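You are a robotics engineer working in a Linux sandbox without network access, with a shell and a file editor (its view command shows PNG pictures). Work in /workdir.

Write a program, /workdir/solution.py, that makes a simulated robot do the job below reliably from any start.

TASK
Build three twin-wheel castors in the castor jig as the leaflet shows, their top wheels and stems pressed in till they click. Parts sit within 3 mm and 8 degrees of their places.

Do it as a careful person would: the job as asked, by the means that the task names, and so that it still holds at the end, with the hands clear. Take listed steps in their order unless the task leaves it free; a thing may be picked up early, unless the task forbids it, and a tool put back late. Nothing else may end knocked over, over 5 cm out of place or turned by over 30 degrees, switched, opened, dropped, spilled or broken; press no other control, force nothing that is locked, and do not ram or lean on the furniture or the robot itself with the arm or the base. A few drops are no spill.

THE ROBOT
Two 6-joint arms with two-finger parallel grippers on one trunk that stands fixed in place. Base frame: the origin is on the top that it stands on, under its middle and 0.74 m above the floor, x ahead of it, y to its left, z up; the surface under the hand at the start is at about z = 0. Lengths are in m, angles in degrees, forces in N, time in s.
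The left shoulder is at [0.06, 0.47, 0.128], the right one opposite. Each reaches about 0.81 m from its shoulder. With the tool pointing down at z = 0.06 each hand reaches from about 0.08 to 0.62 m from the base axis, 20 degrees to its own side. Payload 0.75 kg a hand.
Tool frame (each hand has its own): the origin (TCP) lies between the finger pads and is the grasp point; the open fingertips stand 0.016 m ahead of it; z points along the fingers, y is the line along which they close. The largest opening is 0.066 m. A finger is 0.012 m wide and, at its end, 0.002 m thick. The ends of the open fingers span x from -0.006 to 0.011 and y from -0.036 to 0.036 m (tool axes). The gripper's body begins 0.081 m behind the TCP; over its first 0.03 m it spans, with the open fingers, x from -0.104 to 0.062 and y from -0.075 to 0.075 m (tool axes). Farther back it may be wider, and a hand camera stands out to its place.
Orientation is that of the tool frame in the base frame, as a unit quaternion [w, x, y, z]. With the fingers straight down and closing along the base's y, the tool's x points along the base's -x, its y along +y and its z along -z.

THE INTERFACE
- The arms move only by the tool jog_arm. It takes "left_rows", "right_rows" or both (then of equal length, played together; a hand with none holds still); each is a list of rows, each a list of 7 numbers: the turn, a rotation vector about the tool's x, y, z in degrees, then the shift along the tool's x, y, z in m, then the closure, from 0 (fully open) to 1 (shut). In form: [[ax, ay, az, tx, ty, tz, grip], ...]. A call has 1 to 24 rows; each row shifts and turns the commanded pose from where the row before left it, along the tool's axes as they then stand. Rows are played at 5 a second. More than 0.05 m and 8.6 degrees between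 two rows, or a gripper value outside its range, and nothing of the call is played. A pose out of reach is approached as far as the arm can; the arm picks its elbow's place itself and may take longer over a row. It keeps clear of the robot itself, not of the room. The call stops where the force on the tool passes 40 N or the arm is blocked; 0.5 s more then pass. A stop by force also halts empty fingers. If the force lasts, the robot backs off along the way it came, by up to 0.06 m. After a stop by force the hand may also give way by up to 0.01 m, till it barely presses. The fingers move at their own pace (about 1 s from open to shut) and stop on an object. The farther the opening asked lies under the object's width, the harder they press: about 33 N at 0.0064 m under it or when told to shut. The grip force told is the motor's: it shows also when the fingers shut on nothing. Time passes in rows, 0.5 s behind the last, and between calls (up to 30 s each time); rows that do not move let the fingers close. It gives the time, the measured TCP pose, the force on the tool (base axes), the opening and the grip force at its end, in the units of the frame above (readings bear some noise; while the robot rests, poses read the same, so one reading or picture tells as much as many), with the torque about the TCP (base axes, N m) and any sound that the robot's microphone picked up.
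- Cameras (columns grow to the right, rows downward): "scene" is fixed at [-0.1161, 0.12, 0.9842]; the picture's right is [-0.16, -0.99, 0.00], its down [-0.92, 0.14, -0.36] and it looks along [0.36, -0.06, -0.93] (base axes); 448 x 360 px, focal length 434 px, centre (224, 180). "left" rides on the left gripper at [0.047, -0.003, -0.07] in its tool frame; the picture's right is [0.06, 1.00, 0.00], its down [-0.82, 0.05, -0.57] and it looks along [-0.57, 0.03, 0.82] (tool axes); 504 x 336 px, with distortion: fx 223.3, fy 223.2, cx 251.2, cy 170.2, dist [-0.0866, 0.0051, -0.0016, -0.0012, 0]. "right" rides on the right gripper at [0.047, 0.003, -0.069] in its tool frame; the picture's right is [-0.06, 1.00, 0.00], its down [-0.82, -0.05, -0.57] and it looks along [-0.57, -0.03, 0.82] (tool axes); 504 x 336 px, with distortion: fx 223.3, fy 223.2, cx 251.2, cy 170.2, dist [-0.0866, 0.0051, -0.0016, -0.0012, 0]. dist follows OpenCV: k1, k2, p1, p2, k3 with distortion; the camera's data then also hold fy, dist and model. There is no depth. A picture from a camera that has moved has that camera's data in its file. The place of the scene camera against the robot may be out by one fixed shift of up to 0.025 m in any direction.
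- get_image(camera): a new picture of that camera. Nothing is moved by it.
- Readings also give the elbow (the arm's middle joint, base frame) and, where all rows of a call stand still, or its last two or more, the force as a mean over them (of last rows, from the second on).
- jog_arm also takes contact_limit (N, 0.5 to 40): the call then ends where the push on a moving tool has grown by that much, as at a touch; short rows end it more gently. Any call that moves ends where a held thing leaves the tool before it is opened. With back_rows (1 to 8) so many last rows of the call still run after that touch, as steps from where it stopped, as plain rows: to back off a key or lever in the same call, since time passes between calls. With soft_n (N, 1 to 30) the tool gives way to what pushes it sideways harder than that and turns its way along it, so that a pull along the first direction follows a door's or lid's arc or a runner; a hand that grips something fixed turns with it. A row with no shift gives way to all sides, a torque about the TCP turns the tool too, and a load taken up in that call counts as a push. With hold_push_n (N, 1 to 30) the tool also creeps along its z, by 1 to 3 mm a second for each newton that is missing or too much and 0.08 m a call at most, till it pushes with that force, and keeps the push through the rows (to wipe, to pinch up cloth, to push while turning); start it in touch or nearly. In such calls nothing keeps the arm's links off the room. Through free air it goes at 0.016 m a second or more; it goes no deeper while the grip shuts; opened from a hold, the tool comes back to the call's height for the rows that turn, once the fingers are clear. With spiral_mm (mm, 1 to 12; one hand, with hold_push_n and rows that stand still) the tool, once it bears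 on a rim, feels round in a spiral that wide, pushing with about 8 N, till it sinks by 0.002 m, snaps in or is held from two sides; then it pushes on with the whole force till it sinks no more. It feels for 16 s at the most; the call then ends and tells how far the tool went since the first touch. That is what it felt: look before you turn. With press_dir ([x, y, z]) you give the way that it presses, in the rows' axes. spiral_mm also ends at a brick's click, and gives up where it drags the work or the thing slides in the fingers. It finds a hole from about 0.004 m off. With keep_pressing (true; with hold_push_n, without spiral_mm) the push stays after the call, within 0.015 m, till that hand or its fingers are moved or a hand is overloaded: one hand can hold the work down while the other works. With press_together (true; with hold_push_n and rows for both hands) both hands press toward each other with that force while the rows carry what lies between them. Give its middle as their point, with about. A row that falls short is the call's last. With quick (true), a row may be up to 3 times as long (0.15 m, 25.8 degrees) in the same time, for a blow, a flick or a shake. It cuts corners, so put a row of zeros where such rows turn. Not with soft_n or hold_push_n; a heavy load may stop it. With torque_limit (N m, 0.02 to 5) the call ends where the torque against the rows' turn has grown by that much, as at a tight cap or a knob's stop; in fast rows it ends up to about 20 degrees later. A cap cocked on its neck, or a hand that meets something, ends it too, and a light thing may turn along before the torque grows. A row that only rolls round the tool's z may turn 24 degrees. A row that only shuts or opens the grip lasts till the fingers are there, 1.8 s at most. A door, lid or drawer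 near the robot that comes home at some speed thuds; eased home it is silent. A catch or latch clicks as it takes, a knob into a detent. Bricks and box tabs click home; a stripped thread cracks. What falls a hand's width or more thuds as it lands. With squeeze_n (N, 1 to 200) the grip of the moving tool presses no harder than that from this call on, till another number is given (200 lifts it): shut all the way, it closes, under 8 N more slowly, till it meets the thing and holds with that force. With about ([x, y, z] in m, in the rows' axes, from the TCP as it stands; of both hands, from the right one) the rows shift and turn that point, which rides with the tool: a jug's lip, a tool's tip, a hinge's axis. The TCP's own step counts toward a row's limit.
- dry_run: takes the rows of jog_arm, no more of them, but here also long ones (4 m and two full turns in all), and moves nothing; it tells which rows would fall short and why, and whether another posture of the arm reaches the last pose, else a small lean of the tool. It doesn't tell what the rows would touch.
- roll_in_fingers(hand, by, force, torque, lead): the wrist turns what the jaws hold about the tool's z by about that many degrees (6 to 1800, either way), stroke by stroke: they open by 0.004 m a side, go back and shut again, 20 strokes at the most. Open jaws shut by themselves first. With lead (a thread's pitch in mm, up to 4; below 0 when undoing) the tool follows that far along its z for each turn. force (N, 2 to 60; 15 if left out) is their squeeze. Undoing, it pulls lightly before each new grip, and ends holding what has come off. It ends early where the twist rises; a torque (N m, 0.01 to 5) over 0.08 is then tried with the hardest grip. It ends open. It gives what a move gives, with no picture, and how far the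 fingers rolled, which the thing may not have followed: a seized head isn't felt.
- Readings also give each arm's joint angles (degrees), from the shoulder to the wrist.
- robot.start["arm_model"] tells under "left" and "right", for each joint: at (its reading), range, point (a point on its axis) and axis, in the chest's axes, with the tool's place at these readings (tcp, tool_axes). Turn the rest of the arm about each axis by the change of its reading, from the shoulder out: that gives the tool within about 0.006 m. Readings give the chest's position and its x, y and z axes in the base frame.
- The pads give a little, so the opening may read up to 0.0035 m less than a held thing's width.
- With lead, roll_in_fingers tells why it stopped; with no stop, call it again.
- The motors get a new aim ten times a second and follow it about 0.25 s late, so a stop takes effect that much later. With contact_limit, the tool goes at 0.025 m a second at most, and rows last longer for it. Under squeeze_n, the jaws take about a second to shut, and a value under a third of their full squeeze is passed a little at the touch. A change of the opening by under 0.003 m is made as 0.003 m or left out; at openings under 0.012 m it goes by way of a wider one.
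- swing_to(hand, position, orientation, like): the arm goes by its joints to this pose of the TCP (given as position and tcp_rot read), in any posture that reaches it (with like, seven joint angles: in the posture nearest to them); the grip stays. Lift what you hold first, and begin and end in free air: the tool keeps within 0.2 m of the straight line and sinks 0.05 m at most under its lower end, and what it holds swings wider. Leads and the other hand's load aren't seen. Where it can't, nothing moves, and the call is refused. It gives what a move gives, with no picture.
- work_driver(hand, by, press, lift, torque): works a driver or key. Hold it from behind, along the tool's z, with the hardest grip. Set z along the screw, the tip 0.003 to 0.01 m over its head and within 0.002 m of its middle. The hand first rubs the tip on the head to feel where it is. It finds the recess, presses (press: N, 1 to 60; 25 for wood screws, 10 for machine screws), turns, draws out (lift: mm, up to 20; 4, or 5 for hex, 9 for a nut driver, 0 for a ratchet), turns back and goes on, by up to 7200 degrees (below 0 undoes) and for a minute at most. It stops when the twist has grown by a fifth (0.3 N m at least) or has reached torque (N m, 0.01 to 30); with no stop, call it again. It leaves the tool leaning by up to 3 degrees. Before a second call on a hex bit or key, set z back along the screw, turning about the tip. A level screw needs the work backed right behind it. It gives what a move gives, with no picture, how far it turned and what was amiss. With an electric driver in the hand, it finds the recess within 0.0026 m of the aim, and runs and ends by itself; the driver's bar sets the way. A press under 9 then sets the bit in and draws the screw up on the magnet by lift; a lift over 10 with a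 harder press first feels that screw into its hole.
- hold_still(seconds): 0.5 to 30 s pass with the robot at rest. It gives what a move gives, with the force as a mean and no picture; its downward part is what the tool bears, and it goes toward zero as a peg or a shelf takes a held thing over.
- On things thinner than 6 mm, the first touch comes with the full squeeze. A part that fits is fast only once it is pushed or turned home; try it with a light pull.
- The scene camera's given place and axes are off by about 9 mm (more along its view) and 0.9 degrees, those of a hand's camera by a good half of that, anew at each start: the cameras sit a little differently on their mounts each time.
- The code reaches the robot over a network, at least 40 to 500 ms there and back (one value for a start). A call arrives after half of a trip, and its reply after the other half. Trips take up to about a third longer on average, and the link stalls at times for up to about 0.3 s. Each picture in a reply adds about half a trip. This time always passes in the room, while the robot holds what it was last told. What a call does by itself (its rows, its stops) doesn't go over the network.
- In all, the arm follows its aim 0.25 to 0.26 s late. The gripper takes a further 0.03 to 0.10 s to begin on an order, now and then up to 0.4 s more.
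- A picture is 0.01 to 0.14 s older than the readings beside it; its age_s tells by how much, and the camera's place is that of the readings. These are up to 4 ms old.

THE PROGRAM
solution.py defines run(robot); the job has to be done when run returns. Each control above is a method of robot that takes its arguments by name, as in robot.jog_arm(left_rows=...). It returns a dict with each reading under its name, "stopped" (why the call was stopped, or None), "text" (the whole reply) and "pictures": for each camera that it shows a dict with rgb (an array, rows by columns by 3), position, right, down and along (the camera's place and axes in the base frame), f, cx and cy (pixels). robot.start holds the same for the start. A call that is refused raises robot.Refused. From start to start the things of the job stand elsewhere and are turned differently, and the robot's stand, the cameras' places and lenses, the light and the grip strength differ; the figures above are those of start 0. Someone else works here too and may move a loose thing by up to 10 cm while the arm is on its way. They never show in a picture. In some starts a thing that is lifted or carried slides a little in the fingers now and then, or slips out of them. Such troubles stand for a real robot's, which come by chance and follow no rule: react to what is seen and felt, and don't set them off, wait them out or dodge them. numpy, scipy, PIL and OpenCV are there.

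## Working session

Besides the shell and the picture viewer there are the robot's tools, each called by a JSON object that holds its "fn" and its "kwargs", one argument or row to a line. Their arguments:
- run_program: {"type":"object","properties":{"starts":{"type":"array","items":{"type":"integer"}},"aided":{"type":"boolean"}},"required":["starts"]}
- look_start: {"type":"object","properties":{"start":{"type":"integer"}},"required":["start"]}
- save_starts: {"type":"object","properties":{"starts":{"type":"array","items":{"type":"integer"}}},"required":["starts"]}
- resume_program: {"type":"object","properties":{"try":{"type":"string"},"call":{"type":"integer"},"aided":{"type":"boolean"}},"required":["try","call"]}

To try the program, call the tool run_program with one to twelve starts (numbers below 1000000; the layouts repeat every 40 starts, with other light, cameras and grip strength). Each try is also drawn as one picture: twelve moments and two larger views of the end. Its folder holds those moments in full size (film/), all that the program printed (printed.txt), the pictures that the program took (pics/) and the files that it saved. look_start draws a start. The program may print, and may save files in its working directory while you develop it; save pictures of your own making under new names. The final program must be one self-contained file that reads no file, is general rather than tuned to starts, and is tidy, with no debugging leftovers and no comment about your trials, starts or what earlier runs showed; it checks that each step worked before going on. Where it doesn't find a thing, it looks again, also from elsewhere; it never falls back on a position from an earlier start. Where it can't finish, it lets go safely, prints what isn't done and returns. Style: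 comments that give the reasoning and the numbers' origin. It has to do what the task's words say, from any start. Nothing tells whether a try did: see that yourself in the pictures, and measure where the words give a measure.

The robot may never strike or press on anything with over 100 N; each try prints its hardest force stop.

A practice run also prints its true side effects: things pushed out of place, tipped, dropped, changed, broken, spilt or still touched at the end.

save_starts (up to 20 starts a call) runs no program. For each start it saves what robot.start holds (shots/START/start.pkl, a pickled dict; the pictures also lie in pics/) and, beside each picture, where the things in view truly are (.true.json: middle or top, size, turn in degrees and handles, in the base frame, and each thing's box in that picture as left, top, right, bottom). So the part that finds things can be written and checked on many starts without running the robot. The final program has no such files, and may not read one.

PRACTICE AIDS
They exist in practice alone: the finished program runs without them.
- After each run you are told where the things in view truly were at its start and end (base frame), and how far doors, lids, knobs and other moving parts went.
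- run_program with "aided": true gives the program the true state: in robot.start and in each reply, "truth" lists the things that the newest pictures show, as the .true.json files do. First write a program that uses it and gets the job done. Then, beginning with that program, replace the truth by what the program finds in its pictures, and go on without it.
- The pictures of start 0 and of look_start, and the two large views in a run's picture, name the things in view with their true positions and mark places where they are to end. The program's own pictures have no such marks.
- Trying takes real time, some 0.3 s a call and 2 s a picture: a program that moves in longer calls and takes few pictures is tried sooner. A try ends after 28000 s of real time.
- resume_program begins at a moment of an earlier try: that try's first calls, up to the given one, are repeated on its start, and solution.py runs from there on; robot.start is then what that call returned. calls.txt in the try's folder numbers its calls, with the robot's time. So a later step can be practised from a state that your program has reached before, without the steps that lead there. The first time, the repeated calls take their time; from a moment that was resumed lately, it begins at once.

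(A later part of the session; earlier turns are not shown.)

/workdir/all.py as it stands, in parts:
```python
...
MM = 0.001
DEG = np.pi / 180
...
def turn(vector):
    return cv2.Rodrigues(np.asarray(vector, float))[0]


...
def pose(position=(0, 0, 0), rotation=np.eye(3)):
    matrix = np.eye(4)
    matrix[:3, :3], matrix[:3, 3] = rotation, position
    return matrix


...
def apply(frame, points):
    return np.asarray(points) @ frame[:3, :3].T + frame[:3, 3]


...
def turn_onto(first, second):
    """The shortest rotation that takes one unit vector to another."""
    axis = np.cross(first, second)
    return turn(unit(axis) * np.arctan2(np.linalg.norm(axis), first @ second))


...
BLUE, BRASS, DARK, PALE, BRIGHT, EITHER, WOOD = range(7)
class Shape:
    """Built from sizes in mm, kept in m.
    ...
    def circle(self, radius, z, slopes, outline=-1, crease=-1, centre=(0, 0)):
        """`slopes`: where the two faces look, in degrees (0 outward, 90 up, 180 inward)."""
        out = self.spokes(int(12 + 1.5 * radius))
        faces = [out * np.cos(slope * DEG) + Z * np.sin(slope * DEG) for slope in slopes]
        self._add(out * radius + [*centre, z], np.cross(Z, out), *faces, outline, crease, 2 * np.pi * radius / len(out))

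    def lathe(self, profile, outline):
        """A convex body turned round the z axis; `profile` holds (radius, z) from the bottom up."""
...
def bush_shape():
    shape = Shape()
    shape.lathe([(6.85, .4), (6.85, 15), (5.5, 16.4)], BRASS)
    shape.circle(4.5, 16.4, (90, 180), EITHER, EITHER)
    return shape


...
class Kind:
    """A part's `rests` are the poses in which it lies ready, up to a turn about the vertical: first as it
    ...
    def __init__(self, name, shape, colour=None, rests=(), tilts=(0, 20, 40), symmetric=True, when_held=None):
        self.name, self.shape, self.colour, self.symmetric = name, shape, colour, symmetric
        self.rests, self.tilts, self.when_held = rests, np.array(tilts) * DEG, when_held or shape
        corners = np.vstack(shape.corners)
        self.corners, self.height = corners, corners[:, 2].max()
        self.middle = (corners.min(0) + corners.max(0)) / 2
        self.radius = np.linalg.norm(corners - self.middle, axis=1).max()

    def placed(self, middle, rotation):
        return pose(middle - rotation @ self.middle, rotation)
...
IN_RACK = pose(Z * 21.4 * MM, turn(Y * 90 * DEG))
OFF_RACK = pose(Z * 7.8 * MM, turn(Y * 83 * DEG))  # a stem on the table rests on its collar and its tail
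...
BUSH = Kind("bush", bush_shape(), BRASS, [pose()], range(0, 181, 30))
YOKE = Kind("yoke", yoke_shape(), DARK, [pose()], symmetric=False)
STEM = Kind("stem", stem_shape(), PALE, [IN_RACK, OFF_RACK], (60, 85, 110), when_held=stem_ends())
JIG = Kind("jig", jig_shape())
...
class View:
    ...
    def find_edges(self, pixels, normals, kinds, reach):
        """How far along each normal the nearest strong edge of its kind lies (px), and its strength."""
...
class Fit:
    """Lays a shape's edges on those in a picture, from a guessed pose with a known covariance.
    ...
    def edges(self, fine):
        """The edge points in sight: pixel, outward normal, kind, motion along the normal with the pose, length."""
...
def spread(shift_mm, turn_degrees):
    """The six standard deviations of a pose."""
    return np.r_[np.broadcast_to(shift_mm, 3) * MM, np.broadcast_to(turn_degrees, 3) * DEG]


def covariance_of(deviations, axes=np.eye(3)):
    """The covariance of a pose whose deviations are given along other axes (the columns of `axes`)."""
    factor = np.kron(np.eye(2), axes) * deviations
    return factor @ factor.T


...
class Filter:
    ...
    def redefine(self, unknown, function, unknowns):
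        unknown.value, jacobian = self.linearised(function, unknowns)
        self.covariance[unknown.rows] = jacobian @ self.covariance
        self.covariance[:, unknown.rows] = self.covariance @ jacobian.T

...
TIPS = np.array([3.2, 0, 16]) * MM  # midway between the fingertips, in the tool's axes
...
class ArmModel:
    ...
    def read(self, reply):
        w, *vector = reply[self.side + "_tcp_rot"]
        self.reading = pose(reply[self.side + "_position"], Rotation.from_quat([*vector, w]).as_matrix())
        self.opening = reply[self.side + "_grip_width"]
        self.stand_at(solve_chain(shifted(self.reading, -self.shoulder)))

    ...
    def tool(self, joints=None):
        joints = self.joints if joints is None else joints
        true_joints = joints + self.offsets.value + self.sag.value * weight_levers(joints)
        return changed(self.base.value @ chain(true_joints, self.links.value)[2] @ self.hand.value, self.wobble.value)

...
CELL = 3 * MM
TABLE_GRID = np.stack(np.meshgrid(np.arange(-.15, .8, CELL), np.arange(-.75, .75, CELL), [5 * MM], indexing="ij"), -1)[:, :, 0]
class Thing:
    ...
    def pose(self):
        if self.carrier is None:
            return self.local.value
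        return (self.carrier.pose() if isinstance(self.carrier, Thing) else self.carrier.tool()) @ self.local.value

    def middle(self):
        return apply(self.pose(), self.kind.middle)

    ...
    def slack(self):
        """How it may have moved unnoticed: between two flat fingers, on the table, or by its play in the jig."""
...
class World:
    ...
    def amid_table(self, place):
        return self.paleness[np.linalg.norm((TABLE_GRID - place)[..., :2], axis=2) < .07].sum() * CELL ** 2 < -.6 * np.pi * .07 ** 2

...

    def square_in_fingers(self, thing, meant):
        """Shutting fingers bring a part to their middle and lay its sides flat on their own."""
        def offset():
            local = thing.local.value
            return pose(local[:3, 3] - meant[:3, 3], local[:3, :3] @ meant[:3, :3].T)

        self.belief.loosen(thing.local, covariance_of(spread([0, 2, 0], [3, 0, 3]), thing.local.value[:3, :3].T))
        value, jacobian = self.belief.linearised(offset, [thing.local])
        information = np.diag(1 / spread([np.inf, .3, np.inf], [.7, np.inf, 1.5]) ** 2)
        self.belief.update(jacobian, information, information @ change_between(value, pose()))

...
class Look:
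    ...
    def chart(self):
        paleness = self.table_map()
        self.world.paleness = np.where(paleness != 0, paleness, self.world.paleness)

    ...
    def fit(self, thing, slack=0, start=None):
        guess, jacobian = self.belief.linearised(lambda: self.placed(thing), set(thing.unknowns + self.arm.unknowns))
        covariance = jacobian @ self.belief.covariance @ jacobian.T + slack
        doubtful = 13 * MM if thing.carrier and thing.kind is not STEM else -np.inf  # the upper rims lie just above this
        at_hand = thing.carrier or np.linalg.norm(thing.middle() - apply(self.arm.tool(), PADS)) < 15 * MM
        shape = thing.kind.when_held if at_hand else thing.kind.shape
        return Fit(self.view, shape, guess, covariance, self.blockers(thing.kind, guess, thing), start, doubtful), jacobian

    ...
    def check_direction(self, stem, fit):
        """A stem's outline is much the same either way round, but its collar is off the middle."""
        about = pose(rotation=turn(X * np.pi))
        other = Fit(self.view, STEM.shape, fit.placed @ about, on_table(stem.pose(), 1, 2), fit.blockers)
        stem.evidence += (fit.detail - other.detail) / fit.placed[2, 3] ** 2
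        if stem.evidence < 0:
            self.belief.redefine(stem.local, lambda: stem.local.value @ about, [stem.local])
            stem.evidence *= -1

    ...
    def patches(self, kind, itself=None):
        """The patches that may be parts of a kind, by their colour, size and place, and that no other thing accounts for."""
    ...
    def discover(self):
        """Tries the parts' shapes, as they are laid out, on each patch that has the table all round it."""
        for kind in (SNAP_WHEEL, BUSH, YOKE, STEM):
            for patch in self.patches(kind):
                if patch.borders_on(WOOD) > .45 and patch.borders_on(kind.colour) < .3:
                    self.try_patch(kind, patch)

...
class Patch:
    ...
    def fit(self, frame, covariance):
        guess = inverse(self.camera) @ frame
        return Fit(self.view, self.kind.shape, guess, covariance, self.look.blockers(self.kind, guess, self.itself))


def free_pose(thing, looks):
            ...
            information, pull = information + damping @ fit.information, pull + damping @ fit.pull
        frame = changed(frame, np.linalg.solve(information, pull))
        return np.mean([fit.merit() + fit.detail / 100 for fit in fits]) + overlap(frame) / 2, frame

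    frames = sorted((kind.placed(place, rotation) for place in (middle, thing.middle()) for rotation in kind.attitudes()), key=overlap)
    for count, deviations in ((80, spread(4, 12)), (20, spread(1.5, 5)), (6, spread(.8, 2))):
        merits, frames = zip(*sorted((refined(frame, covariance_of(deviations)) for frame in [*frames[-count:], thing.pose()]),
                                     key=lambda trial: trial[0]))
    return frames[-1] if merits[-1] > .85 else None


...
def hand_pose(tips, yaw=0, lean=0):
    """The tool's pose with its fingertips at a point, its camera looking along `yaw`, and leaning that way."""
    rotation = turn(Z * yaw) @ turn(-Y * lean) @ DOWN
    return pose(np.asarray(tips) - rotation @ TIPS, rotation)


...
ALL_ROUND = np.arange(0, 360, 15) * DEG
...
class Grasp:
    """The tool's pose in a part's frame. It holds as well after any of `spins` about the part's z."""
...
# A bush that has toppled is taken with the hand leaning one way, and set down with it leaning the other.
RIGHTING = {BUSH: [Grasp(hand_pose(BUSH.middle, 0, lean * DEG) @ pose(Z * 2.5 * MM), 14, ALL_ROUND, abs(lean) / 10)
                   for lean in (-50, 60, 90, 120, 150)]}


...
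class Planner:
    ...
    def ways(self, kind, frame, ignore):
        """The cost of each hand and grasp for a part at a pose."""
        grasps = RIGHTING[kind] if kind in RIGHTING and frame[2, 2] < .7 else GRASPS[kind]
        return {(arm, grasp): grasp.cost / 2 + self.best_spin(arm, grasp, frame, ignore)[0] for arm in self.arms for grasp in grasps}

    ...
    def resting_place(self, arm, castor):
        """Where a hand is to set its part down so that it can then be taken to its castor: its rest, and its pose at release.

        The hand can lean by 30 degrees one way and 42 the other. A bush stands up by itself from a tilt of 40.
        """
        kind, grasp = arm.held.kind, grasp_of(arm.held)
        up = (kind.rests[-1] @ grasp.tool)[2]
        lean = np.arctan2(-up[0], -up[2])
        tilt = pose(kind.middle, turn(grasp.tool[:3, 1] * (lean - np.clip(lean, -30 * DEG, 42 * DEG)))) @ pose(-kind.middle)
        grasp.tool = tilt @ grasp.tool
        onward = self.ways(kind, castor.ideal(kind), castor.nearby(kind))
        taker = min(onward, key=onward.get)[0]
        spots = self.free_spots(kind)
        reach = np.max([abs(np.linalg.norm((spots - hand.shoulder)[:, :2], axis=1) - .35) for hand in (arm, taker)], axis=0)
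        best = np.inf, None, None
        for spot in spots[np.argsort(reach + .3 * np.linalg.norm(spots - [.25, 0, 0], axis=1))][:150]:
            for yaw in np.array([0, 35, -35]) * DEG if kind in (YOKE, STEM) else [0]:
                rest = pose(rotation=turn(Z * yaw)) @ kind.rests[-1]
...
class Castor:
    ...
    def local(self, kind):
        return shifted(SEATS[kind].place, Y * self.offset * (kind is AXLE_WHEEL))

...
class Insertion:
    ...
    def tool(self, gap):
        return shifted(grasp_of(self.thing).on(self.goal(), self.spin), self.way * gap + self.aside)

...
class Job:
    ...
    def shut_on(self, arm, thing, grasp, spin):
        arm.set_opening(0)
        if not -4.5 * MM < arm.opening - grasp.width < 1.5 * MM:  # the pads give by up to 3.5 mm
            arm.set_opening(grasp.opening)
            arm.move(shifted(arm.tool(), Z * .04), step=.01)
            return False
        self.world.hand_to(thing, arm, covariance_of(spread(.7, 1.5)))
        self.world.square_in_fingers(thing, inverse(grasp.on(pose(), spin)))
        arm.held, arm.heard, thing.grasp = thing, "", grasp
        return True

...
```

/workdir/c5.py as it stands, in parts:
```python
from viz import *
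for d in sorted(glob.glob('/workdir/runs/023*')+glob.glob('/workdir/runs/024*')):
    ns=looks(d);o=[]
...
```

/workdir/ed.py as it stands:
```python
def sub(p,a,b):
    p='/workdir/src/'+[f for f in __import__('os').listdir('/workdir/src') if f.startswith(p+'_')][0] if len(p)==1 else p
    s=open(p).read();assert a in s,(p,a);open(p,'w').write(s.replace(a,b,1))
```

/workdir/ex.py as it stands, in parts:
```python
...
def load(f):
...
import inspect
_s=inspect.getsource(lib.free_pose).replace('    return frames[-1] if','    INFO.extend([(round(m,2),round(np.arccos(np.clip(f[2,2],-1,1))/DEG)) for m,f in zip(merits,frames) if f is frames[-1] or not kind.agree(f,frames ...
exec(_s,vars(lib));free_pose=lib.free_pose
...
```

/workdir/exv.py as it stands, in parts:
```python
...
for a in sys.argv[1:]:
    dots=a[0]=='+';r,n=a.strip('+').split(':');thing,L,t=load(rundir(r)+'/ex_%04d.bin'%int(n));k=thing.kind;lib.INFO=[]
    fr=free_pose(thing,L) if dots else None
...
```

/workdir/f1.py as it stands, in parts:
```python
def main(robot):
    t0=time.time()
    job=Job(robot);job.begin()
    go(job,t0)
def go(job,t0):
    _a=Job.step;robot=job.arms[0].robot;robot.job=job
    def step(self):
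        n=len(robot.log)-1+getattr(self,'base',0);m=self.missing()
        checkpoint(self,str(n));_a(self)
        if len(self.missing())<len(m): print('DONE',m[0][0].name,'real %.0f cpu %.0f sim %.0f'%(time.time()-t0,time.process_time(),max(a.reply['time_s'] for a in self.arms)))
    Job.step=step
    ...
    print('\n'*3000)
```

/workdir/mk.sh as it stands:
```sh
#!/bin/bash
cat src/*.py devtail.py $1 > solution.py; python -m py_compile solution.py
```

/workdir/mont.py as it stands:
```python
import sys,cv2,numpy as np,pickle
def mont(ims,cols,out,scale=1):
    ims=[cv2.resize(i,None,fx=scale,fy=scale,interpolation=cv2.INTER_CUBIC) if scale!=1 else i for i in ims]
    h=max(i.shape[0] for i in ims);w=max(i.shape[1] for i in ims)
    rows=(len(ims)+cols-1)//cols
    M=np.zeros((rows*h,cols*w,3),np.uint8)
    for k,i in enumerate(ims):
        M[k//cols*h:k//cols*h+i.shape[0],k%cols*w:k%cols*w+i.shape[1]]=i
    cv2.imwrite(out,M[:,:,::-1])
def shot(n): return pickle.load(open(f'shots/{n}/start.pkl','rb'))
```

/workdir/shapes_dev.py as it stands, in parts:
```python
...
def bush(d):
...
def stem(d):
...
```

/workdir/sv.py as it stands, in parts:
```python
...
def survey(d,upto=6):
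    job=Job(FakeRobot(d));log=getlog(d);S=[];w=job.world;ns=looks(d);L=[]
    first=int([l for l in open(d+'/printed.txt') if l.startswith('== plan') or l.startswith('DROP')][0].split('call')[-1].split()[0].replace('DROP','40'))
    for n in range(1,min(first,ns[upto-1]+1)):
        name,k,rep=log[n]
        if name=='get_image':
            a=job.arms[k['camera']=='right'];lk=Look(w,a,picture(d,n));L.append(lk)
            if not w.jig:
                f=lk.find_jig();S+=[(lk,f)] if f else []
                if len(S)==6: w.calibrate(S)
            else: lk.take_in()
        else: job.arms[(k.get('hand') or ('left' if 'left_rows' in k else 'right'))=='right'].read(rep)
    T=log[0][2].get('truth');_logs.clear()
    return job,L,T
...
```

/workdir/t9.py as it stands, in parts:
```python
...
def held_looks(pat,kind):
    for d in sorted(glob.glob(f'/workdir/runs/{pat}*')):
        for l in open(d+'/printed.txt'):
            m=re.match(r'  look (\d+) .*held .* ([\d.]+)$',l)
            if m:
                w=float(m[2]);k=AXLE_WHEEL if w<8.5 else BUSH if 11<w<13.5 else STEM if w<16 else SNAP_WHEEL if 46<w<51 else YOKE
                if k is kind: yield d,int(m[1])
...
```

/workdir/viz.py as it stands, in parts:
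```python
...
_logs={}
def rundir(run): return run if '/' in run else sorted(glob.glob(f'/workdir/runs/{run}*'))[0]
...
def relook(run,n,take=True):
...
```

```bash
cd /workdir && cat viz.py lib.py v3.py tsl.py | head -150; ls runs | tail -30; nproc
```

```text
from lib import *
def draw(look,sc=2,rot=True):
    v=look.view;im=cv2.resize(np.clip(v.rgb,0,255).astype(np.uint8),None,fx=sc,fy=sc,interpolation=cv2.INTER_CUBIC)
    items=[(t.kind,look.placed(t),t) for t in look.world.things]
    for k,P,t in items:
        f=Fit.__new__(Fit);f.doubtful_below=-1;f.view=v;f.shape=k.shape;f.placed=P;f.blockers=look.blockers(k,P,t) if t else []
        for u in f.edges(True)[0]: cv2.circle(im,tuple(((u+.5)*sc*16-8).astype(int)),14,(0,255,0) if t in look.measured else (255,255,0) if t is None else(255,0,0),-1,cv2.LINE_AA,4)
    for c in cv2.findContours(look.behind_fingers.astype(np.uint8),1,1)[0]: cv2.polylines(im,[(c*sc).astype(np.int32)],True,(255,0,255))
    return np.rot90(im,2).copy() if rot else im
def show(world):
    for t in world.things:
        P=t.pose();ax=P[:3,2] if t.kind is STEM else P[:3,0]
        print(' ',t.kind.name,(P[:3,3]/MM).round(1),round(heading(ax)/DEG,1),(np.sqrt(np.diag(world.belief.covariance)[t.local.rows])/spread(1,1)).round(2),round(t.evidence))
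def showarm(a):
    print(a.side,'off',a.offsets.value/DEG,'sag',a.sag.value[1:5]/DEG,'links',(a.links.value-LINKS)/MM,'\n base',change_between(pose(a.shoulder),a.base.value)/spread(1,1),'hand',change_between(pose(),a.hand.value)/spread(1,1),'mount',a.mount.value[:3,3]/MM)
def crop(look,kind,P,t=None,size=400,margin=1.25,dots=True,mat=False):
    v=look.view;c=apply(P,kind.middle);u=v.pixels(c);r=margin*kind.radius/c[2]*223;sc=size/2/r
    M=np.array([[sc,0,size/2-u[0]*sc],[0,sc,size/2-u[1]*sc]])
    src=np.array([[0,0,255],[255,200,0],[0,0,0],[255,255,255],[0,0,0],[150,100,50]],np.uint8)[v.materials] if mat else np.clip(v.rgb,0,255).astype(np.uint8)
    im=cv2.warpAffine(src,M,(size,size),flags=cv2.INTER_CUBIC)
    if dots:
        f=Fit.__new__(Fit);f.doubtful_below=-1;f.view=v;f.shape=kind.shape;f.placed=P;f.blockers=look.blockers(kind,P,t)
        px,n,k,_,_=f.edges(True)
        if len(px):
            o,s=v.find_edges(px,n,k,2)
            for p,oo,ss,kk in zip(px,o,s,k): cv2.circle(im,tuple(((p@M[:,:2].T+M[:,2])*16).astype(int)),14 if kk==EITHER else 24,(0,255,0) if abs(oo)<1 and ss>3 else (255,0,0),-1,cv2.LINE_AA,4)
    return np.rot90(im,2).copy()
import lib,io,zlib,os
def loads(b):
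    class U(pickle.Unpickler):
        def persistent_load(s,k):
            if k=='Rec': return type('Rec',(),{'__setstate__':lambda s,d:None})
            return getattr(lib,k[:-6]).shape if k.endswith('.shape') else getattr(lib,k)
    return U(io.BytesIO(zlib.decompress(b))).load()
_logs={}
def rundir(run): return run if '/' in run else sorted(glob.glob(f'/workdir/runs/{run}*'))[0]
def getlog(run):
    if run not in _logs: _logs[run]=pickle.load(open(rundir(run)+'/log.pkl','rb'))
    return _logs[run]
def picture(run,n):
    p=dict(list(getlog(run)[n][2]['pictures'].values())[0]);p['rgb']=cv2.imdecode(p['rgb'],1);return p
def looks(run): return [n for n,e in enumerate(getlog(run)) if e[0]=='get_image']
def relook(run,n,take=True):
    arm=loads(open(rundir(run)+'/look_%04d.bin'%n,'rb').read());lk=Look(arm.world,arm,picture(run,n))
    if take:
        if arm.world.jig: lk.take_in()
    return lk
def label(im,t): cv2.putText(im,str(t),(4,18),0,.6,(255,255,0),2);return im
def near(run,n,dots=True,box=(130,10,380,200),sc=2):
    lk=relook(run,n);x0,y0,x1,y1=box
    im=draw(lk,sc,False) if dots else cv2.resize(np.clip(lk.view.rgb,0,255).astype(np.uint8),None,fx=sc,fy=sc,interpolation=cv2.INTER_CUBIC)
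    return label(np.rot90(im[y0*sc:y1*sc,x0*sc:x1*sc],2).copy(),n)
def raw(run,n,box=(150,10,350,170),sc=2.5):
    x0,y0,x1,y1=box;im=np.clip(View(picture(run,n)).rgb*1.2,0,255).astype(np.uint8)[y0:y1,x0:x1]
    return label(np.rot90(cv2.resize(im,None,fx=sc,fy=sc,interpolation=cv2.INTER_CUBIC),2).copy(),n)
if __name__=='__main__':
    run=sys.argv[1];ims=[]
    for a in sys.argv[2:]:
        ims.append(raw(run,int(a[1:])) if a[0]=='c' else label(draw(relook(run,int(a[1:])),1),a) if a[0]=='f' else label(np.rot90(picture(run,int(a[1:]))['rgb'],2).copy(),a) if a[0]=='r' else near(run,abs(int(a)),a[0]!='-'))
    mont(ims,min(3,len(ims)),'/workdir/v/a.png')
import glob,pickle,sys
exec(compile(''.join(open(f).read() for f in sorted(glob.glob('/workdir/src/*.py'))),'/workdir/all.py','exec'))
open('/workdir/all.py','w').write(''.join(open(f).read() for f in sorted(glob.glob('/workdir/src/*.py'))))
from mont import mont,shot
np.set_printoptions(precision=2,suppress=True,linewidth=170)
from viz import *
ims=[]
for a in sys.argv[2:]:
    run,n=a.split(':');lk=relook(run,int(n),False);tips=apply(lk.arm.tool(),TIPS)
    t=min([t for t in lk.world.things if t.kind.name.startswith(sys.argv[1])],key=lambda t:np.linalg.norm((t.middle()-tips)[:2]))
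    lk.take_in();f=lk.fit(t)[0]
    ims+=[label(crop(lk,t.kind,f.placed,t,300,dots=False),a[-8:]),label(crop(lk,t.kind,f.placed,t,300),'%.2f'%f.support)]
mont(ims,4,'/workdir/v/a.png')
# height of the held part against the TCP, per pick: shows true slides
from lib import *
for d in sorted(glob.glob(f'runs/{sys.argv[1]}*')):
    log=pickle.load(open(d+'/log.pkl','rb'));last=None
    for n,(name,k,r) in enumerate(log):
        if name!='jog_arm': continue
        s='left' if 'left_rows' in k else 'right';w,*v=r[s+'_tcp_rot'];T=pose(r[s+'_position'],Rotation.from_quat([*v,w]).as_matrix())
        if r['stopped'] or r.get('heard') not in(None,'','snap'): print(d,n,r['stopped'],r.get('heard'))
        if k[s+'_rows'][-1][6]<1 or not r.get('truth'): last=None;continue
        t=min(r['truth'],key=lambda t:np.linalg.norm(t['centre']-apply(T,TIPS)+Z*0)+(1 if last and t['name']!=last[0] else 0));p=apply(inverse(T),t['centre'])/MM
        if last and t['name']==last[0] and (abs(p[2]-last[1][2])>3.2 or abs(r[s+'_grip_width']-last[3])>.0012): print(d,n,t['name'],len(k[s+'_rows']),last[1].round(),'->',p.round(),'tilt',last[2],t['tilt'],'w',last[3],r[s+'_grip_width'])
        last=t['name'],p,t['tilt'],r[s+'_grip_width']
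022_start17
022_start4
022_start5
022_start6
022_start9
023_start1
023_start10
023_start4
023_start5
023_start8
023_start9
024_start11
024_start12
024_start13
024_start14
024_start15
024_start16
024_start18
024_start19
024_start20
024_start21
024_start3
024_start7
025_start22
025_start24
025_start26
026_start23
026_start25
026_start27
026_start29
2
```

```bash
cd /workdir && cat > b1.py <<'E'
from viz import *
from viz import _logs
import re
D=[]
for d in sorted(glob.glob('runs/024*'))[:8]:
    txt=open(d+'/printed.txt').read()
    for m in list(re.finditer(r'== plan bush.*\n((?:.*\n){1,14})',txt))[:2]:
        for n in re.findall(r'look (\d+)',m.group(1))[:2]:
            try: lk=relook(d,int(n),False)
            except Exception as e: print(e);continue
            tips=apply(lk.arm.tool(),TIPS)
            t=min([t for t in lk.world.things if t.kind is BUSH],key=lambda t:np.linalg.norm((t.middle()-tips)[:2]))
            if t.carrier: continue
            f=lk.fit(t,t.slack())[0]
            if f.support>.6: D.append((lk.view,f.placed,f.blockers))
    _logs.clear()
print(len(D))
def ev(prof,bore=4.5):
    s=Shape();s.lathe(prof,BRASS);s.circle(bore,prof[-1][1],(90,180),EITHER,EITHER);R=[]
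    for v,P,b in D:
        f=Fit(v,s,P,covariance_of(spread([1,1,.5],.3)),b);px,n,k,sl,l=f.edges(True);o,st=v.find_edges(px,n,k,2.5)
        R.append((f.support,np.mean(np.minimum(abs(o),1.5)[k!=EITHER]),f.detail,f.change[2]/MM))
    return np.mean(R,0).round(3).tolist()
print('old',ev([(6.85, .4), (6.85, 15), (5.5, 16.4)]))
for c in (.5,.8,1.1,1.4):
  for H in (16.0,16.4,16.8):
    print(c,H,ev([(6.85-c,0),(6.85,c),(6.85,H-c),(6.85-c,H)]))
E
python b1.py
```

```text
31
old [0.873, 0.714, 22.882, 0.109]
0.5 16.0 [0.905, 0.672, 26.069, 0.086]
0.5 16.4 [0.911, 0.626, 26.08, 0.059]
0.5 16.8 [0.933, 0.578, 25.02, 0.066]
0.8 16.0 [0.873, 0.719, 25.605, 0.102]
0.8 16.4 [0.901, 0.683, 25.211, 0.079]
0.8 16.8 [0.914, 0.636, 24.337, 0.061]
1.1 16.0 [0.844, 0.765, 24.963, 0.098]
1.1 16.4 [0.868, 0.724, 24.309, 0.085]
1.1 16.8 [0.893, 0.694, 23.625, 0.076]
1.4 16.0 [0.809, 0.796, 24.716, 0.093]
1.4 16.4 [0.838, 0.773, 23.833, 0.083]
1.4 16.8 [0.87, 0.733, 23.246, 0.078]
```

```bash
cd /workdir && sed -i '/^for c in/,$d' b1.py && cat >> b1.py <<'E'
for r in (6.85,7):
 for c in (.1,.3,.5):
  for H in (16.4,16.8):
    print(r,c,H,ev([(r-c,0),(r,c),(r,H-c),(r-c,H)]))
for b in (4.1,4.3,4.7,5,5.4): print(b,ev([(6.6,0),(6.9,.3),(6.9,16.2),(6.6,16.5)],b))
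E
python b1.py; python - <<'E'
import pickle
log=pickle.load(open('/workdir/runs/024_start11/log.pkl','rb'))
for t in log[0][2]['truth']: print(t)
E
```

```text
31
old [0.873, 0.714, 22.882, 0.109]
6.85 0.1 16.4 [0.947, 0.555, 26.822, 0.045]
6.85 0.1 16.8 [0.954, 0.549, 25.554, 0.001]
6.85 0.3 16.4 [0.928, 0.586, 26.576, 0.058]
6.85 0.3 16.8 [0.948, 0.55, 25.157, 0.031]
6.85 0.5 16.4 [0.911, 0.626, 26.08, 0.059]
6.85 0.5 16.8 [0.933, 0.578, 25.02, 0.066]
7 0.1 16.4 [0.942, 0.535, 26.814, -0.014]
7 0.1 16.8 [0.941, 0.545, 25.123, -0.052]
7 0.3 16.4 [0.943, 0.542, 26.29, 0.022]
7 0.3 16.8 [0.943, 0.534, 24.453, -0.021]
7 0.5 16.4 [0.936, 0.558, 26.47, 0.057]
7 0.5 16.8 [0.94, 0.536, 24.425, 0.011]
4.1 [0.942, 0.564, 18.666, 0.038]
4.3 [0.936, 0.561, 24.281, 0.029]
4.7 [0.948, 0.555, 24.224, 0.063]
5 [0.954, 0.559, 20.587, 0.043]
5.4 [0.956, 0.561, 18.239, -0.023]
{'name': 'axle wheel', 'centre': [0.195, 0.11, 0.021], 'size': [0.05, 0.05, 0.042], 'yaw': -113.0, 'tilt': 0, 'foot_top_z': [0.0, 0.042]}
{'name': 'brass bush', 'centre': [0.402, 0.259, 0.008], 'size': [0.014, 0.014, 0.017], 'yaw': -163.0, 'tilt': 0, 'foot_top_z': [0.0, 0.017]}
{'name': 'castor yoke', 'centre': [0.425, 0.314, 0.008], 'size': [0.056, 0.016, 0.05], 'yaw': -99.0, 'tilt': 90, 'foot_top_z': [0.0, 0.016]}
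{'name': 'axle wheel', 'centre': [0.428, 0.03, 0.021], 'size': [0.05, 0.05, 0.042], 'yaw': -12.0, 'tilt': 0, 'foot_top_z': [0.0, 0.042]}
{'name': 'brass bush', 'centre': [0.377, 0.393, 0.008], 'size': [0.014, 0.014, 0.017], 'yaw': -28.0, 'tilt': 0, 'foot_top_z': [0.0, 0.017]}
{'name': 'castor yoke', 'centre': [0.469, 0.408, 0.008], 'size': [0.056, 0.016, 0.05], 'yaw': -66.0, 'tilt': 90, 'foot_top_z': [0.0, 0.016]}
{'name': 'axle wheel', 'centre': [0.033, 0.331, 0.021], 'size': [0.05, 0.05, 0.042], 'yaw': -4.0, 'tilt': 0, 'foot_top_z': [0.0, 0.042]}
{'name': 'brass bush', 'centre': [0.385, 0.183, 0.008], 'size': [0.014, 0.014, 0.017], 'yaw': -169.0, 'tilt': 0, 'foot_top_z': [0.0, 0.017]}
{'name': 'castor yoke', 'centre': [0.348, 0.488, 0.008], 'size': [0.056, 0.016, 0.05], 'yaw': -57.0, 'tilt': 90, 'foot_top_z': [0.0, 0.016]}
{'name': 'snap wheel', 'centre': [0.13, -0.209, 0.008], 'size': [0.05, 0.05, 0.015], 'yaw': 104.0, 'tilt': 0, 'foot_top_z': [0.0, 0.015]}
{'name': 'castor stem', 'centre': [0.237, -0.114, 0.021], 'size': [0.016, 0.016, 0.042], 'yaw': -90.0, 'tilt': 90, 'foot_top_z': [0.012, 0.03]}
{'name': 'snap wheel', 'centre': [0.375, -0.074, 0.008], 'size': [0.05, 0.05, 0.015], 'yaw': -111.0, 'tilt': 0, 'foot_top_z': [0.0, 0.015]}
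{'name': 'castor stem', 'centre': [0.237, -0.161, 0.021], 'size': [0.016, 0.016, 0.042], 'yaw': -90.0, 'tilt': 90, 'foot_top_z': [0.012, 0.03]}
{'name': 'snap wheel', 'centre': [0.36, -0.152, 0.008], 'size': [0.05, 0.05, 0.015], 'yaw': -77.0, 'tilt': 0, 'foot_top_z': [0.0, 0.015]}
{'name': 'castor stem', 'centre': [0.237, -0.206, 0.021], 'size': [0.016, 0.016, 0.042], 'yaw': -90.0, 'tilt': 90, 'foot_top_z': [0.012, 0.03]}
{'name': 'leaflet', 'centre': [0.594, 0.048, 0.133], 'size': [0.42, 0.193, 0.265], 'yaw': -86.0, 'tilt': 0, 'foot_top_z': [0.0, 0.265]}
```

```bash
cd /workdir && cp -r src src_bak4 && python - <<'E'
from ed import sub
sub('c','''    shape.lathe([(6.85, .4), (6.85, 15), (5.5, 16.4)], BRASS)
    shape.circle(4.5, 16.4, (90, 180), EITHER, EITHER)
''','''    shape.lathe([(6.9, 0), (6.9, 16.6)], BRASS)
    for z, slope in ((0, -90), (16.6, 90)):
        shape.circle(4.5, z, (slope, 180), EITHER, EITHER)
''')
sub('c','''def bush_shape():
''','''def bush_shape():
    """Both ends are alike."""
''')
sub('c','BUSH = Kind("bush", bush_shape(), BRASS, [pose()], range(0, 181, 30))','BUSH = Kind("bush", bush_shape(), BRASS, [pose(), pose(Z * 6.9 * MM, IN_RACK[:3, :3]), pose()], (0, 30, 60, 90))')
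E
grep -n "rests\|askew" src/*.py
```

```text
src/c_parts.py:141:    """A part's `rests` are the poses in which it lies ready, up to a turn about the vertical: first as it
src/c_parts.py:144:    def __init__(self, name, shape, colour=None, rests=(), tilts=(0, 20, 40), symmetric=True, when_held=None):
src/c_parts.py:146:        self.rests, self.tilts, self.when_held = rests, np.array(tilts) * DEG, when_held or shape
src/c_parts.py:156:        """The rest that a measured pose stands for, or None if the part lies askew or on something else."""
src/c_parts.py:157:        for rest in self.rests:
src/c_parts.py:179:OFF_RACK = pose(Z * 7.8 * MM, turn(Y * 83 * DEG))  # a stem on the table rests on its collar and its tail
src/g_world.py:18:        self.askew = False  # it wants setting down and taking anew before it is fitted
src/g_world.py:34:        return self.carrier is None and bool(self.kind.rests)
src/g_world.py:223:        if thing.kind.rests and not self.view.contains(self.view.pixels(apply(self.placed(thing), thing.kind.middle)), 0):
src/g_world.py:228:        if thing.kind.rests and (fit.support < .8 or fit.surprise > 12):
src/g_world.py:304:        height, guesses, trials = apply(kind.rests[0], kind.middle)[2], [], []
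src/g_world.py:307:            frame = kind.placed(place, turn(Z * angle) @ kind.rests[0][:3, :3])
src/i_planner.py:198:        up = (kind.rests[-1] @ grasp.tool)[2]
src/i_planner.py:209:                rest = pose(rotation=turn(Z * yaw)) @ kind.rests[-1]
src/j_job.py:205:            ready = holder.held.kind is kind and not holder.held.askew
src/j_job.py:284:                    self.world.add(kind, kind.placed(place, kind.rests[-1][:3, :3]), covariance_of(spread(5, 20)))
src/j_job.py:307:        thing.doubtful, thing.askew, thing.evidence = False, rest is None, thing.evidence or int(thing.kind is not SNAP_WHEEL)
src/j_job.py:321:            thing.askew &= SNAP_WHEEL not in castor.parts
src/j_job.py:381:            thing.askew = True
src/j_job.py:391:            thing.askew = True
src/j_job.py:458:        thing.doubtful = thing.askew or thing.kind is STEM  # it may topple or roll
src/j_job.py:459:        self.bound_for.unchecked = thing.askew
```

```bash
cd /workdir && python - <<'E'
from ed import sub
sub('c','[pose(), pose(Z * 6.9 * MM, IN_RACK[:3, :3]), pose()]','[pose(), pose(Z * 6.9 * MM, IN_RACK[:3, :3])]')
sub('c','''    """A part's `rests` are the poses in which it lies ready, up to a turn about the vertical: first as it
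    is laid out, last as it is set down. If it has fallen, its axis may have any of `tilts`."""

    def __init__(self, name, shape, colour=None, rests=(), tilts=(0, 20, 40), symmetric=True, when_held=None):
        self.name, self.shape, self.colour, self.symmetric = name, shape, colour, symmetric
''','''    """A part's `rests` are the poses in which it lies steady, up to a turn about the vertical. It is set down
    in the first of them. If it has fallen, its axis may have any of `tilts`."""

    def __init__(self, name, shape, colour=None, rests=(), tilts=(0, 20, 40), symmetric=True, laid_out=pose(), when_held=None):
        self.name, self.shape, self.colour, self.symmetric, self.laid_out = name, shape, colour, symmetric, laid_out
''')
sub('c','''        self.radius = np.linalg.norm(corners - self.middle, axis=1).max()
''','''        self.radius = np.linalg.norm(corners - self.middle, axis=1).max()
        self.end_for_end = pose(2 * self.middle * Z, turn(X * np.pi))
''')
sub('c','[IN_RACK, OFF_RACK], (60, 85, 110), when_held','[OFF_RACK, IN_RACK], (60, 85, 110), laid_out=IN_RACK, when_held')
sub('g','apply(kind.rests[0], kind.middle)[2]','apply(kind.laid_out, kind.middle)[2]')
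sub('g','kind.rests[0][:3, :3]','kind.laid_out[:3, :3]')
sub('g','''        about = pose(rotation=turn(X * np.pi))
        other = Fit(self.view, STEM.shape, fit.placed @ about,''','''        other = Fit(self.view, STEM.shape, fit.placed @ STEM.end_for_end,''')
sub('g','''            self.belief.redefine(stem.local, lambda: stem.local.value @ about, [stem.local])
''','''            self.world.reverse(stem)
''')
sub('g','''    def square_in_fingers(''','''    def reverse(self, thing):
        self.belief.redefine(thing.local, lambda: thing.local.value @ thing.kind.end_for_end, [thing.local])

    def square_in_fingers(''')
sub('g','''    return frames[-1] if merits[-1] > .85 else None''','''    frame = frames[-1] @ kind.end_for_end if kind is BUSH and frames[-1][2, 2] < 0 else frames[-1]
    return frame if merits[-1] > .85 else None''')
sub('i','kind.rests[-1] @ grasp.tool','kind.rests[0] @ grasp.tool')
sub('i','@ kind.rests[-1]','@ kind.rests[0]')
sub('j','kind.rests[-1][:3, :3]','kind.rests[0][:3, :3]')
sub('i','''RIGHTING = {BUSH: [Grasp(hand_pose(BUSH.middle, 0, lean * DEG) @ pose(Z * 2.5 * MM), 14, ALL_ROUND, abs(lean) / 10)
                   for lean in (-50, 60, 90, 120, 150)]}
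''','''# Where there is no room for that, it is first moved with the hand upright, by its sides or by its ends.
RIGHTING = [Grasp(end @ tool @ pose(Z * 2.5 * MM), width, ALL_ROUND, cost) for end in (pose(), BUSH.end_for_end) for tool, width, cost in (
    (hand_pose(BUSH.middle, 0, -50 * DEG), 14, 5), (hand_pose(BUSH.middle, 0, 60 * DEG), 14, 5),
    (hand_pose(BUSH.middle, 0, 90 * DEG), 14, 16), (pose(BUSH.middle, turn(X * 90 * DEG)) @ hand_pose(0 * X), 17, 18))]
''')
sub('i','RIGHTING[kind] if kind in RIGHTING and frame[2, 2] < .7','RIGHTING if kind is BUSH and frame[2, 2] < .7')
sub('i','''        lean = np.arctan2(-up[0], -up[2])
        tilt = pose(kind.middle, turn(grasp.tool[:3, 1] * (lean - np.clip(lean, -30 * DEG, 42 * DEG)))) @ pose(-kind.middle)
''','''        lean = np.clip(np.arcsin(-up[0]), -30 * DEG, 42 * DEG)
        rotation = turn_onto(grasp.tool[:3, :3] @ hand_pose(0 * X, 0, lean)[2, :3], grasp.tool[:3, :3] @ up[:3])
        tilt = pose(kind.middle, rotation) @ pose(-kind.middle)
''')
sub('j','''        arm.held, arm.heard, thing.grasp = thing, "", grasp
''','''        if thing.kind is BUSH and thing.local.value[2, 2] > 0:  # the end nearer to the hand is to be its top
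            self.world.reverse(thing)
        arm.held, arm.heard, thing.grasp = thing, "", grasp
''')
E
sed -i "s/'    return frames\[-1\] if'/'    return frame if'/; s/\\\\n    return frames\[-1\] if'/\\\\n    return frame if'/" ex.py; python ex.py b 025 026
```

```text
23:205 bu 0/8 0/3.3 [1.78/0] | 23:231 bu 0/8 1/2.9 [1.73/1] | 23:306 bu None None [] | 23:330 bu 90/7 90/1.7 [1.57/90/1.56/90] | 23:358 bu 180/8 None [] | 23:370 bu 180/8 1/3.0 [1.75/1] | 25:110 bu 90/7 89/0.8 [1.54/89/1.47/87] | 25:132 bu 0/8 None [] | 25:220 bu 0/8 2/0.9 [1.61/2] | 27:158 bu None None [] | 27:167 bu 90/19 None [] | 27:215 bu 90/7 90/1.1 [1.44/90/1.44/90] | 27:246 bu None 1/None [1.52/1] | 27:306 bu 90/7 None [] | 27:323 bu None None [] | 27:332 bu None None [] | 27:367 bu 90/7 89/1.2 [1.4/89/1.4/91] | 27:395 bu 0/8 None [] | 27:406 bu 0/8 6/0.8 [1.48/6] | 29:180 bu 90/7 87/0.7 [1.49/87/1.49/86] | 29:205 bu 90/7 89/3.1 [1.38/91/1.14/89] | 29:261 bu 90/7 87/0.7 [1.49/87/1.49/91] | 29:294 bu 0/8 2/0.8 [1.69/2] | 29:336 bu 90/7 83/1.2 [1.37/97/1.24/106] | 29:347 bu 90/7 89/1.5 [1.49/91/1.49/88] | 29:358 bu 90/7 90/5.2 [1.29/90/1.28/90] | 29:369 bu 90/7 90/1.6 [1.48/90/1.45/91] | 29:380 bu 90/7 86/3.7 [1.3/86/1.28/93] | 29:391 bu 90/7 73/4.3 [1.38/73/1.17/49] | 29:402 bu 90/7 88/1.1 [1.46/92/1.34/73] | 29:413 bu 90/7 89/5.2 [1.27/89/1.21/90] | 29:424 bu 90/7 73/1.0 [1.32/73/1.22/79] | 29:435 bu 90/7 89/2.1 [1.45/91/1.45/89] | 29:446 bu 90/7 87/4.0 [1.37/93/1.3/90] | 29:457 bu 90/7 76/0.9 [1.34/76/1.33/92] | 29:468 bu 90/7 88/6.4 [1.26/92/1.2/73] | 29:479 bu 90/7 35/4.4 [1.3/35/1.28/48] | 29:490 bu 90/7 89/2.3 [1.49/91/1.45/71] | 29:501 bu 90/7 90/2.1 [1.44/90/1.32/40] | 29:512 bu 90/7 90/5.2 [1.28/90/1.26/91] | 29:523 bu 90/7 90/1.6 [1.47/90/1.43/72] | 29:534 bu 90/7 88/1.9 [1.47/88/1.32/93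] | 29:545 bu 90/7 89/0.9 [1.33/89/1.26/57] | 29:556 bu 90/7 88/1.2 [1.37/92/1.36/92] | 29:567 bu 90/7 90/2.2 [1.43/90/1.19/44] | 29:578 bu 90/7 90/5.5 [1.25/90/1.23/90] | 
```

```bash
cd /workdir && cat > b2.py <<'E'
from ex import *
for a in ['026_start23:358','026_start25:132','026_start27:167','026_start27:306','026_start27:395']:
    r,n=a.split(':');thing,L,t=load(rundir(r)+'/ex_%04d.bin'%int(n));w=L[0].world
    print(a,len(L),thing.middle()/MM,np.array(t['centre'])/MM,[(x.middle()/MM).round() for x in w.things if x.kind is BUSH and x is not thing and np.linalg.norm(x.middle()-t['centre'])<.03],[len(l.patches(BUSH,thing)) for l in L],w.amid_table(t['centre']))
E
python b2.py
```

```text
026_start23:358 4 [120.  -90.    8.3] [119.77 -86.65   8.  ] [array([120., -84.,   8.])] [0, 0, 0, 0] True
026_start25:132 4 [321.18 101.88   9.9 ] [323.02 102.89   8.  ] [] [0, 0, 0, 0] False
026_start27:167 4 [325.06  51.29   9.9 ] [324.49  45.97  19.  ] [] [0, 0, 0, 0] False
026_start27:306 4 [165.   75.    8.3] [163.63  84.5    7.  ] [array([164.,  86.,   8.])] [0, 0, 0, 0] True
026_start27:395 4 [180.   60.    8.3] [175.45  61.39   8.  ] [array([175.,  61.,   8.])] [0, 0, 0, 0] True
```

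```bash
cd /workdir && cat > b3.py <<'E'
from ex import *
ims=[]
for a in ['026_start25:132','026_start27:167','026_start23:358']:
    r,n=a.split(':');thing,L,t=load(rundir(r)+'/ex_%04d.bin'%int(n));w=L[0].world
    im=np.uint8(np.repeat((w.paleness*127+128)[...,None],3,2));c=((np.array(t['centre'])-TABLE_GRID[0,0])/CELL).astype(int);cv2.circle(im,(int(c[1]),int(c[0])),23,(255,0,0))
    ims.append(im[::-1,::-1].copy())
mont(ims,3,'v/a.png')
E
python b3.py
```

```text
(no output)
```

View /workdir/v/a.png

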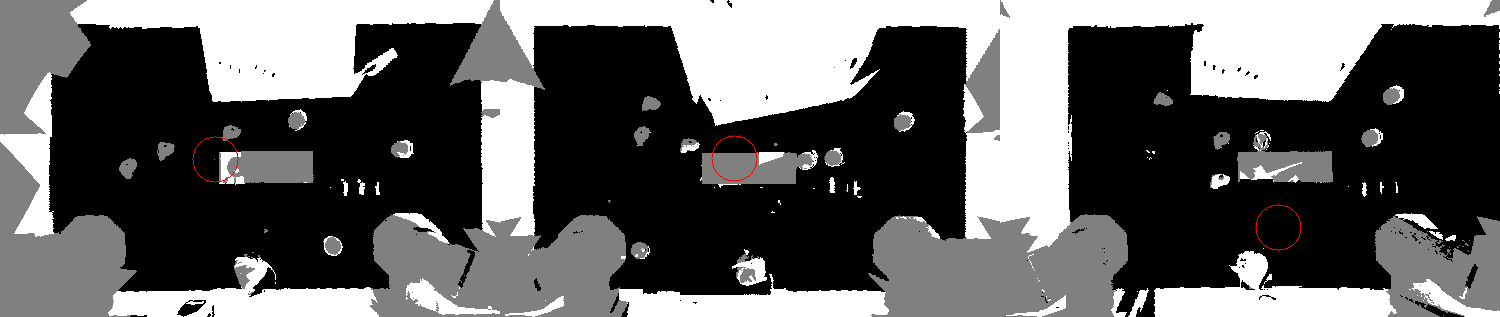

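```bash
cd /workdir && python - <<'E'
from ed import sub
sub('g','''        self.chart()
        self.discover()
''','''        self.chart()
        if self.world.examined is None:
            self.discover()
''')
E
./mk.sh f1.py
```

```text
(no output)
```

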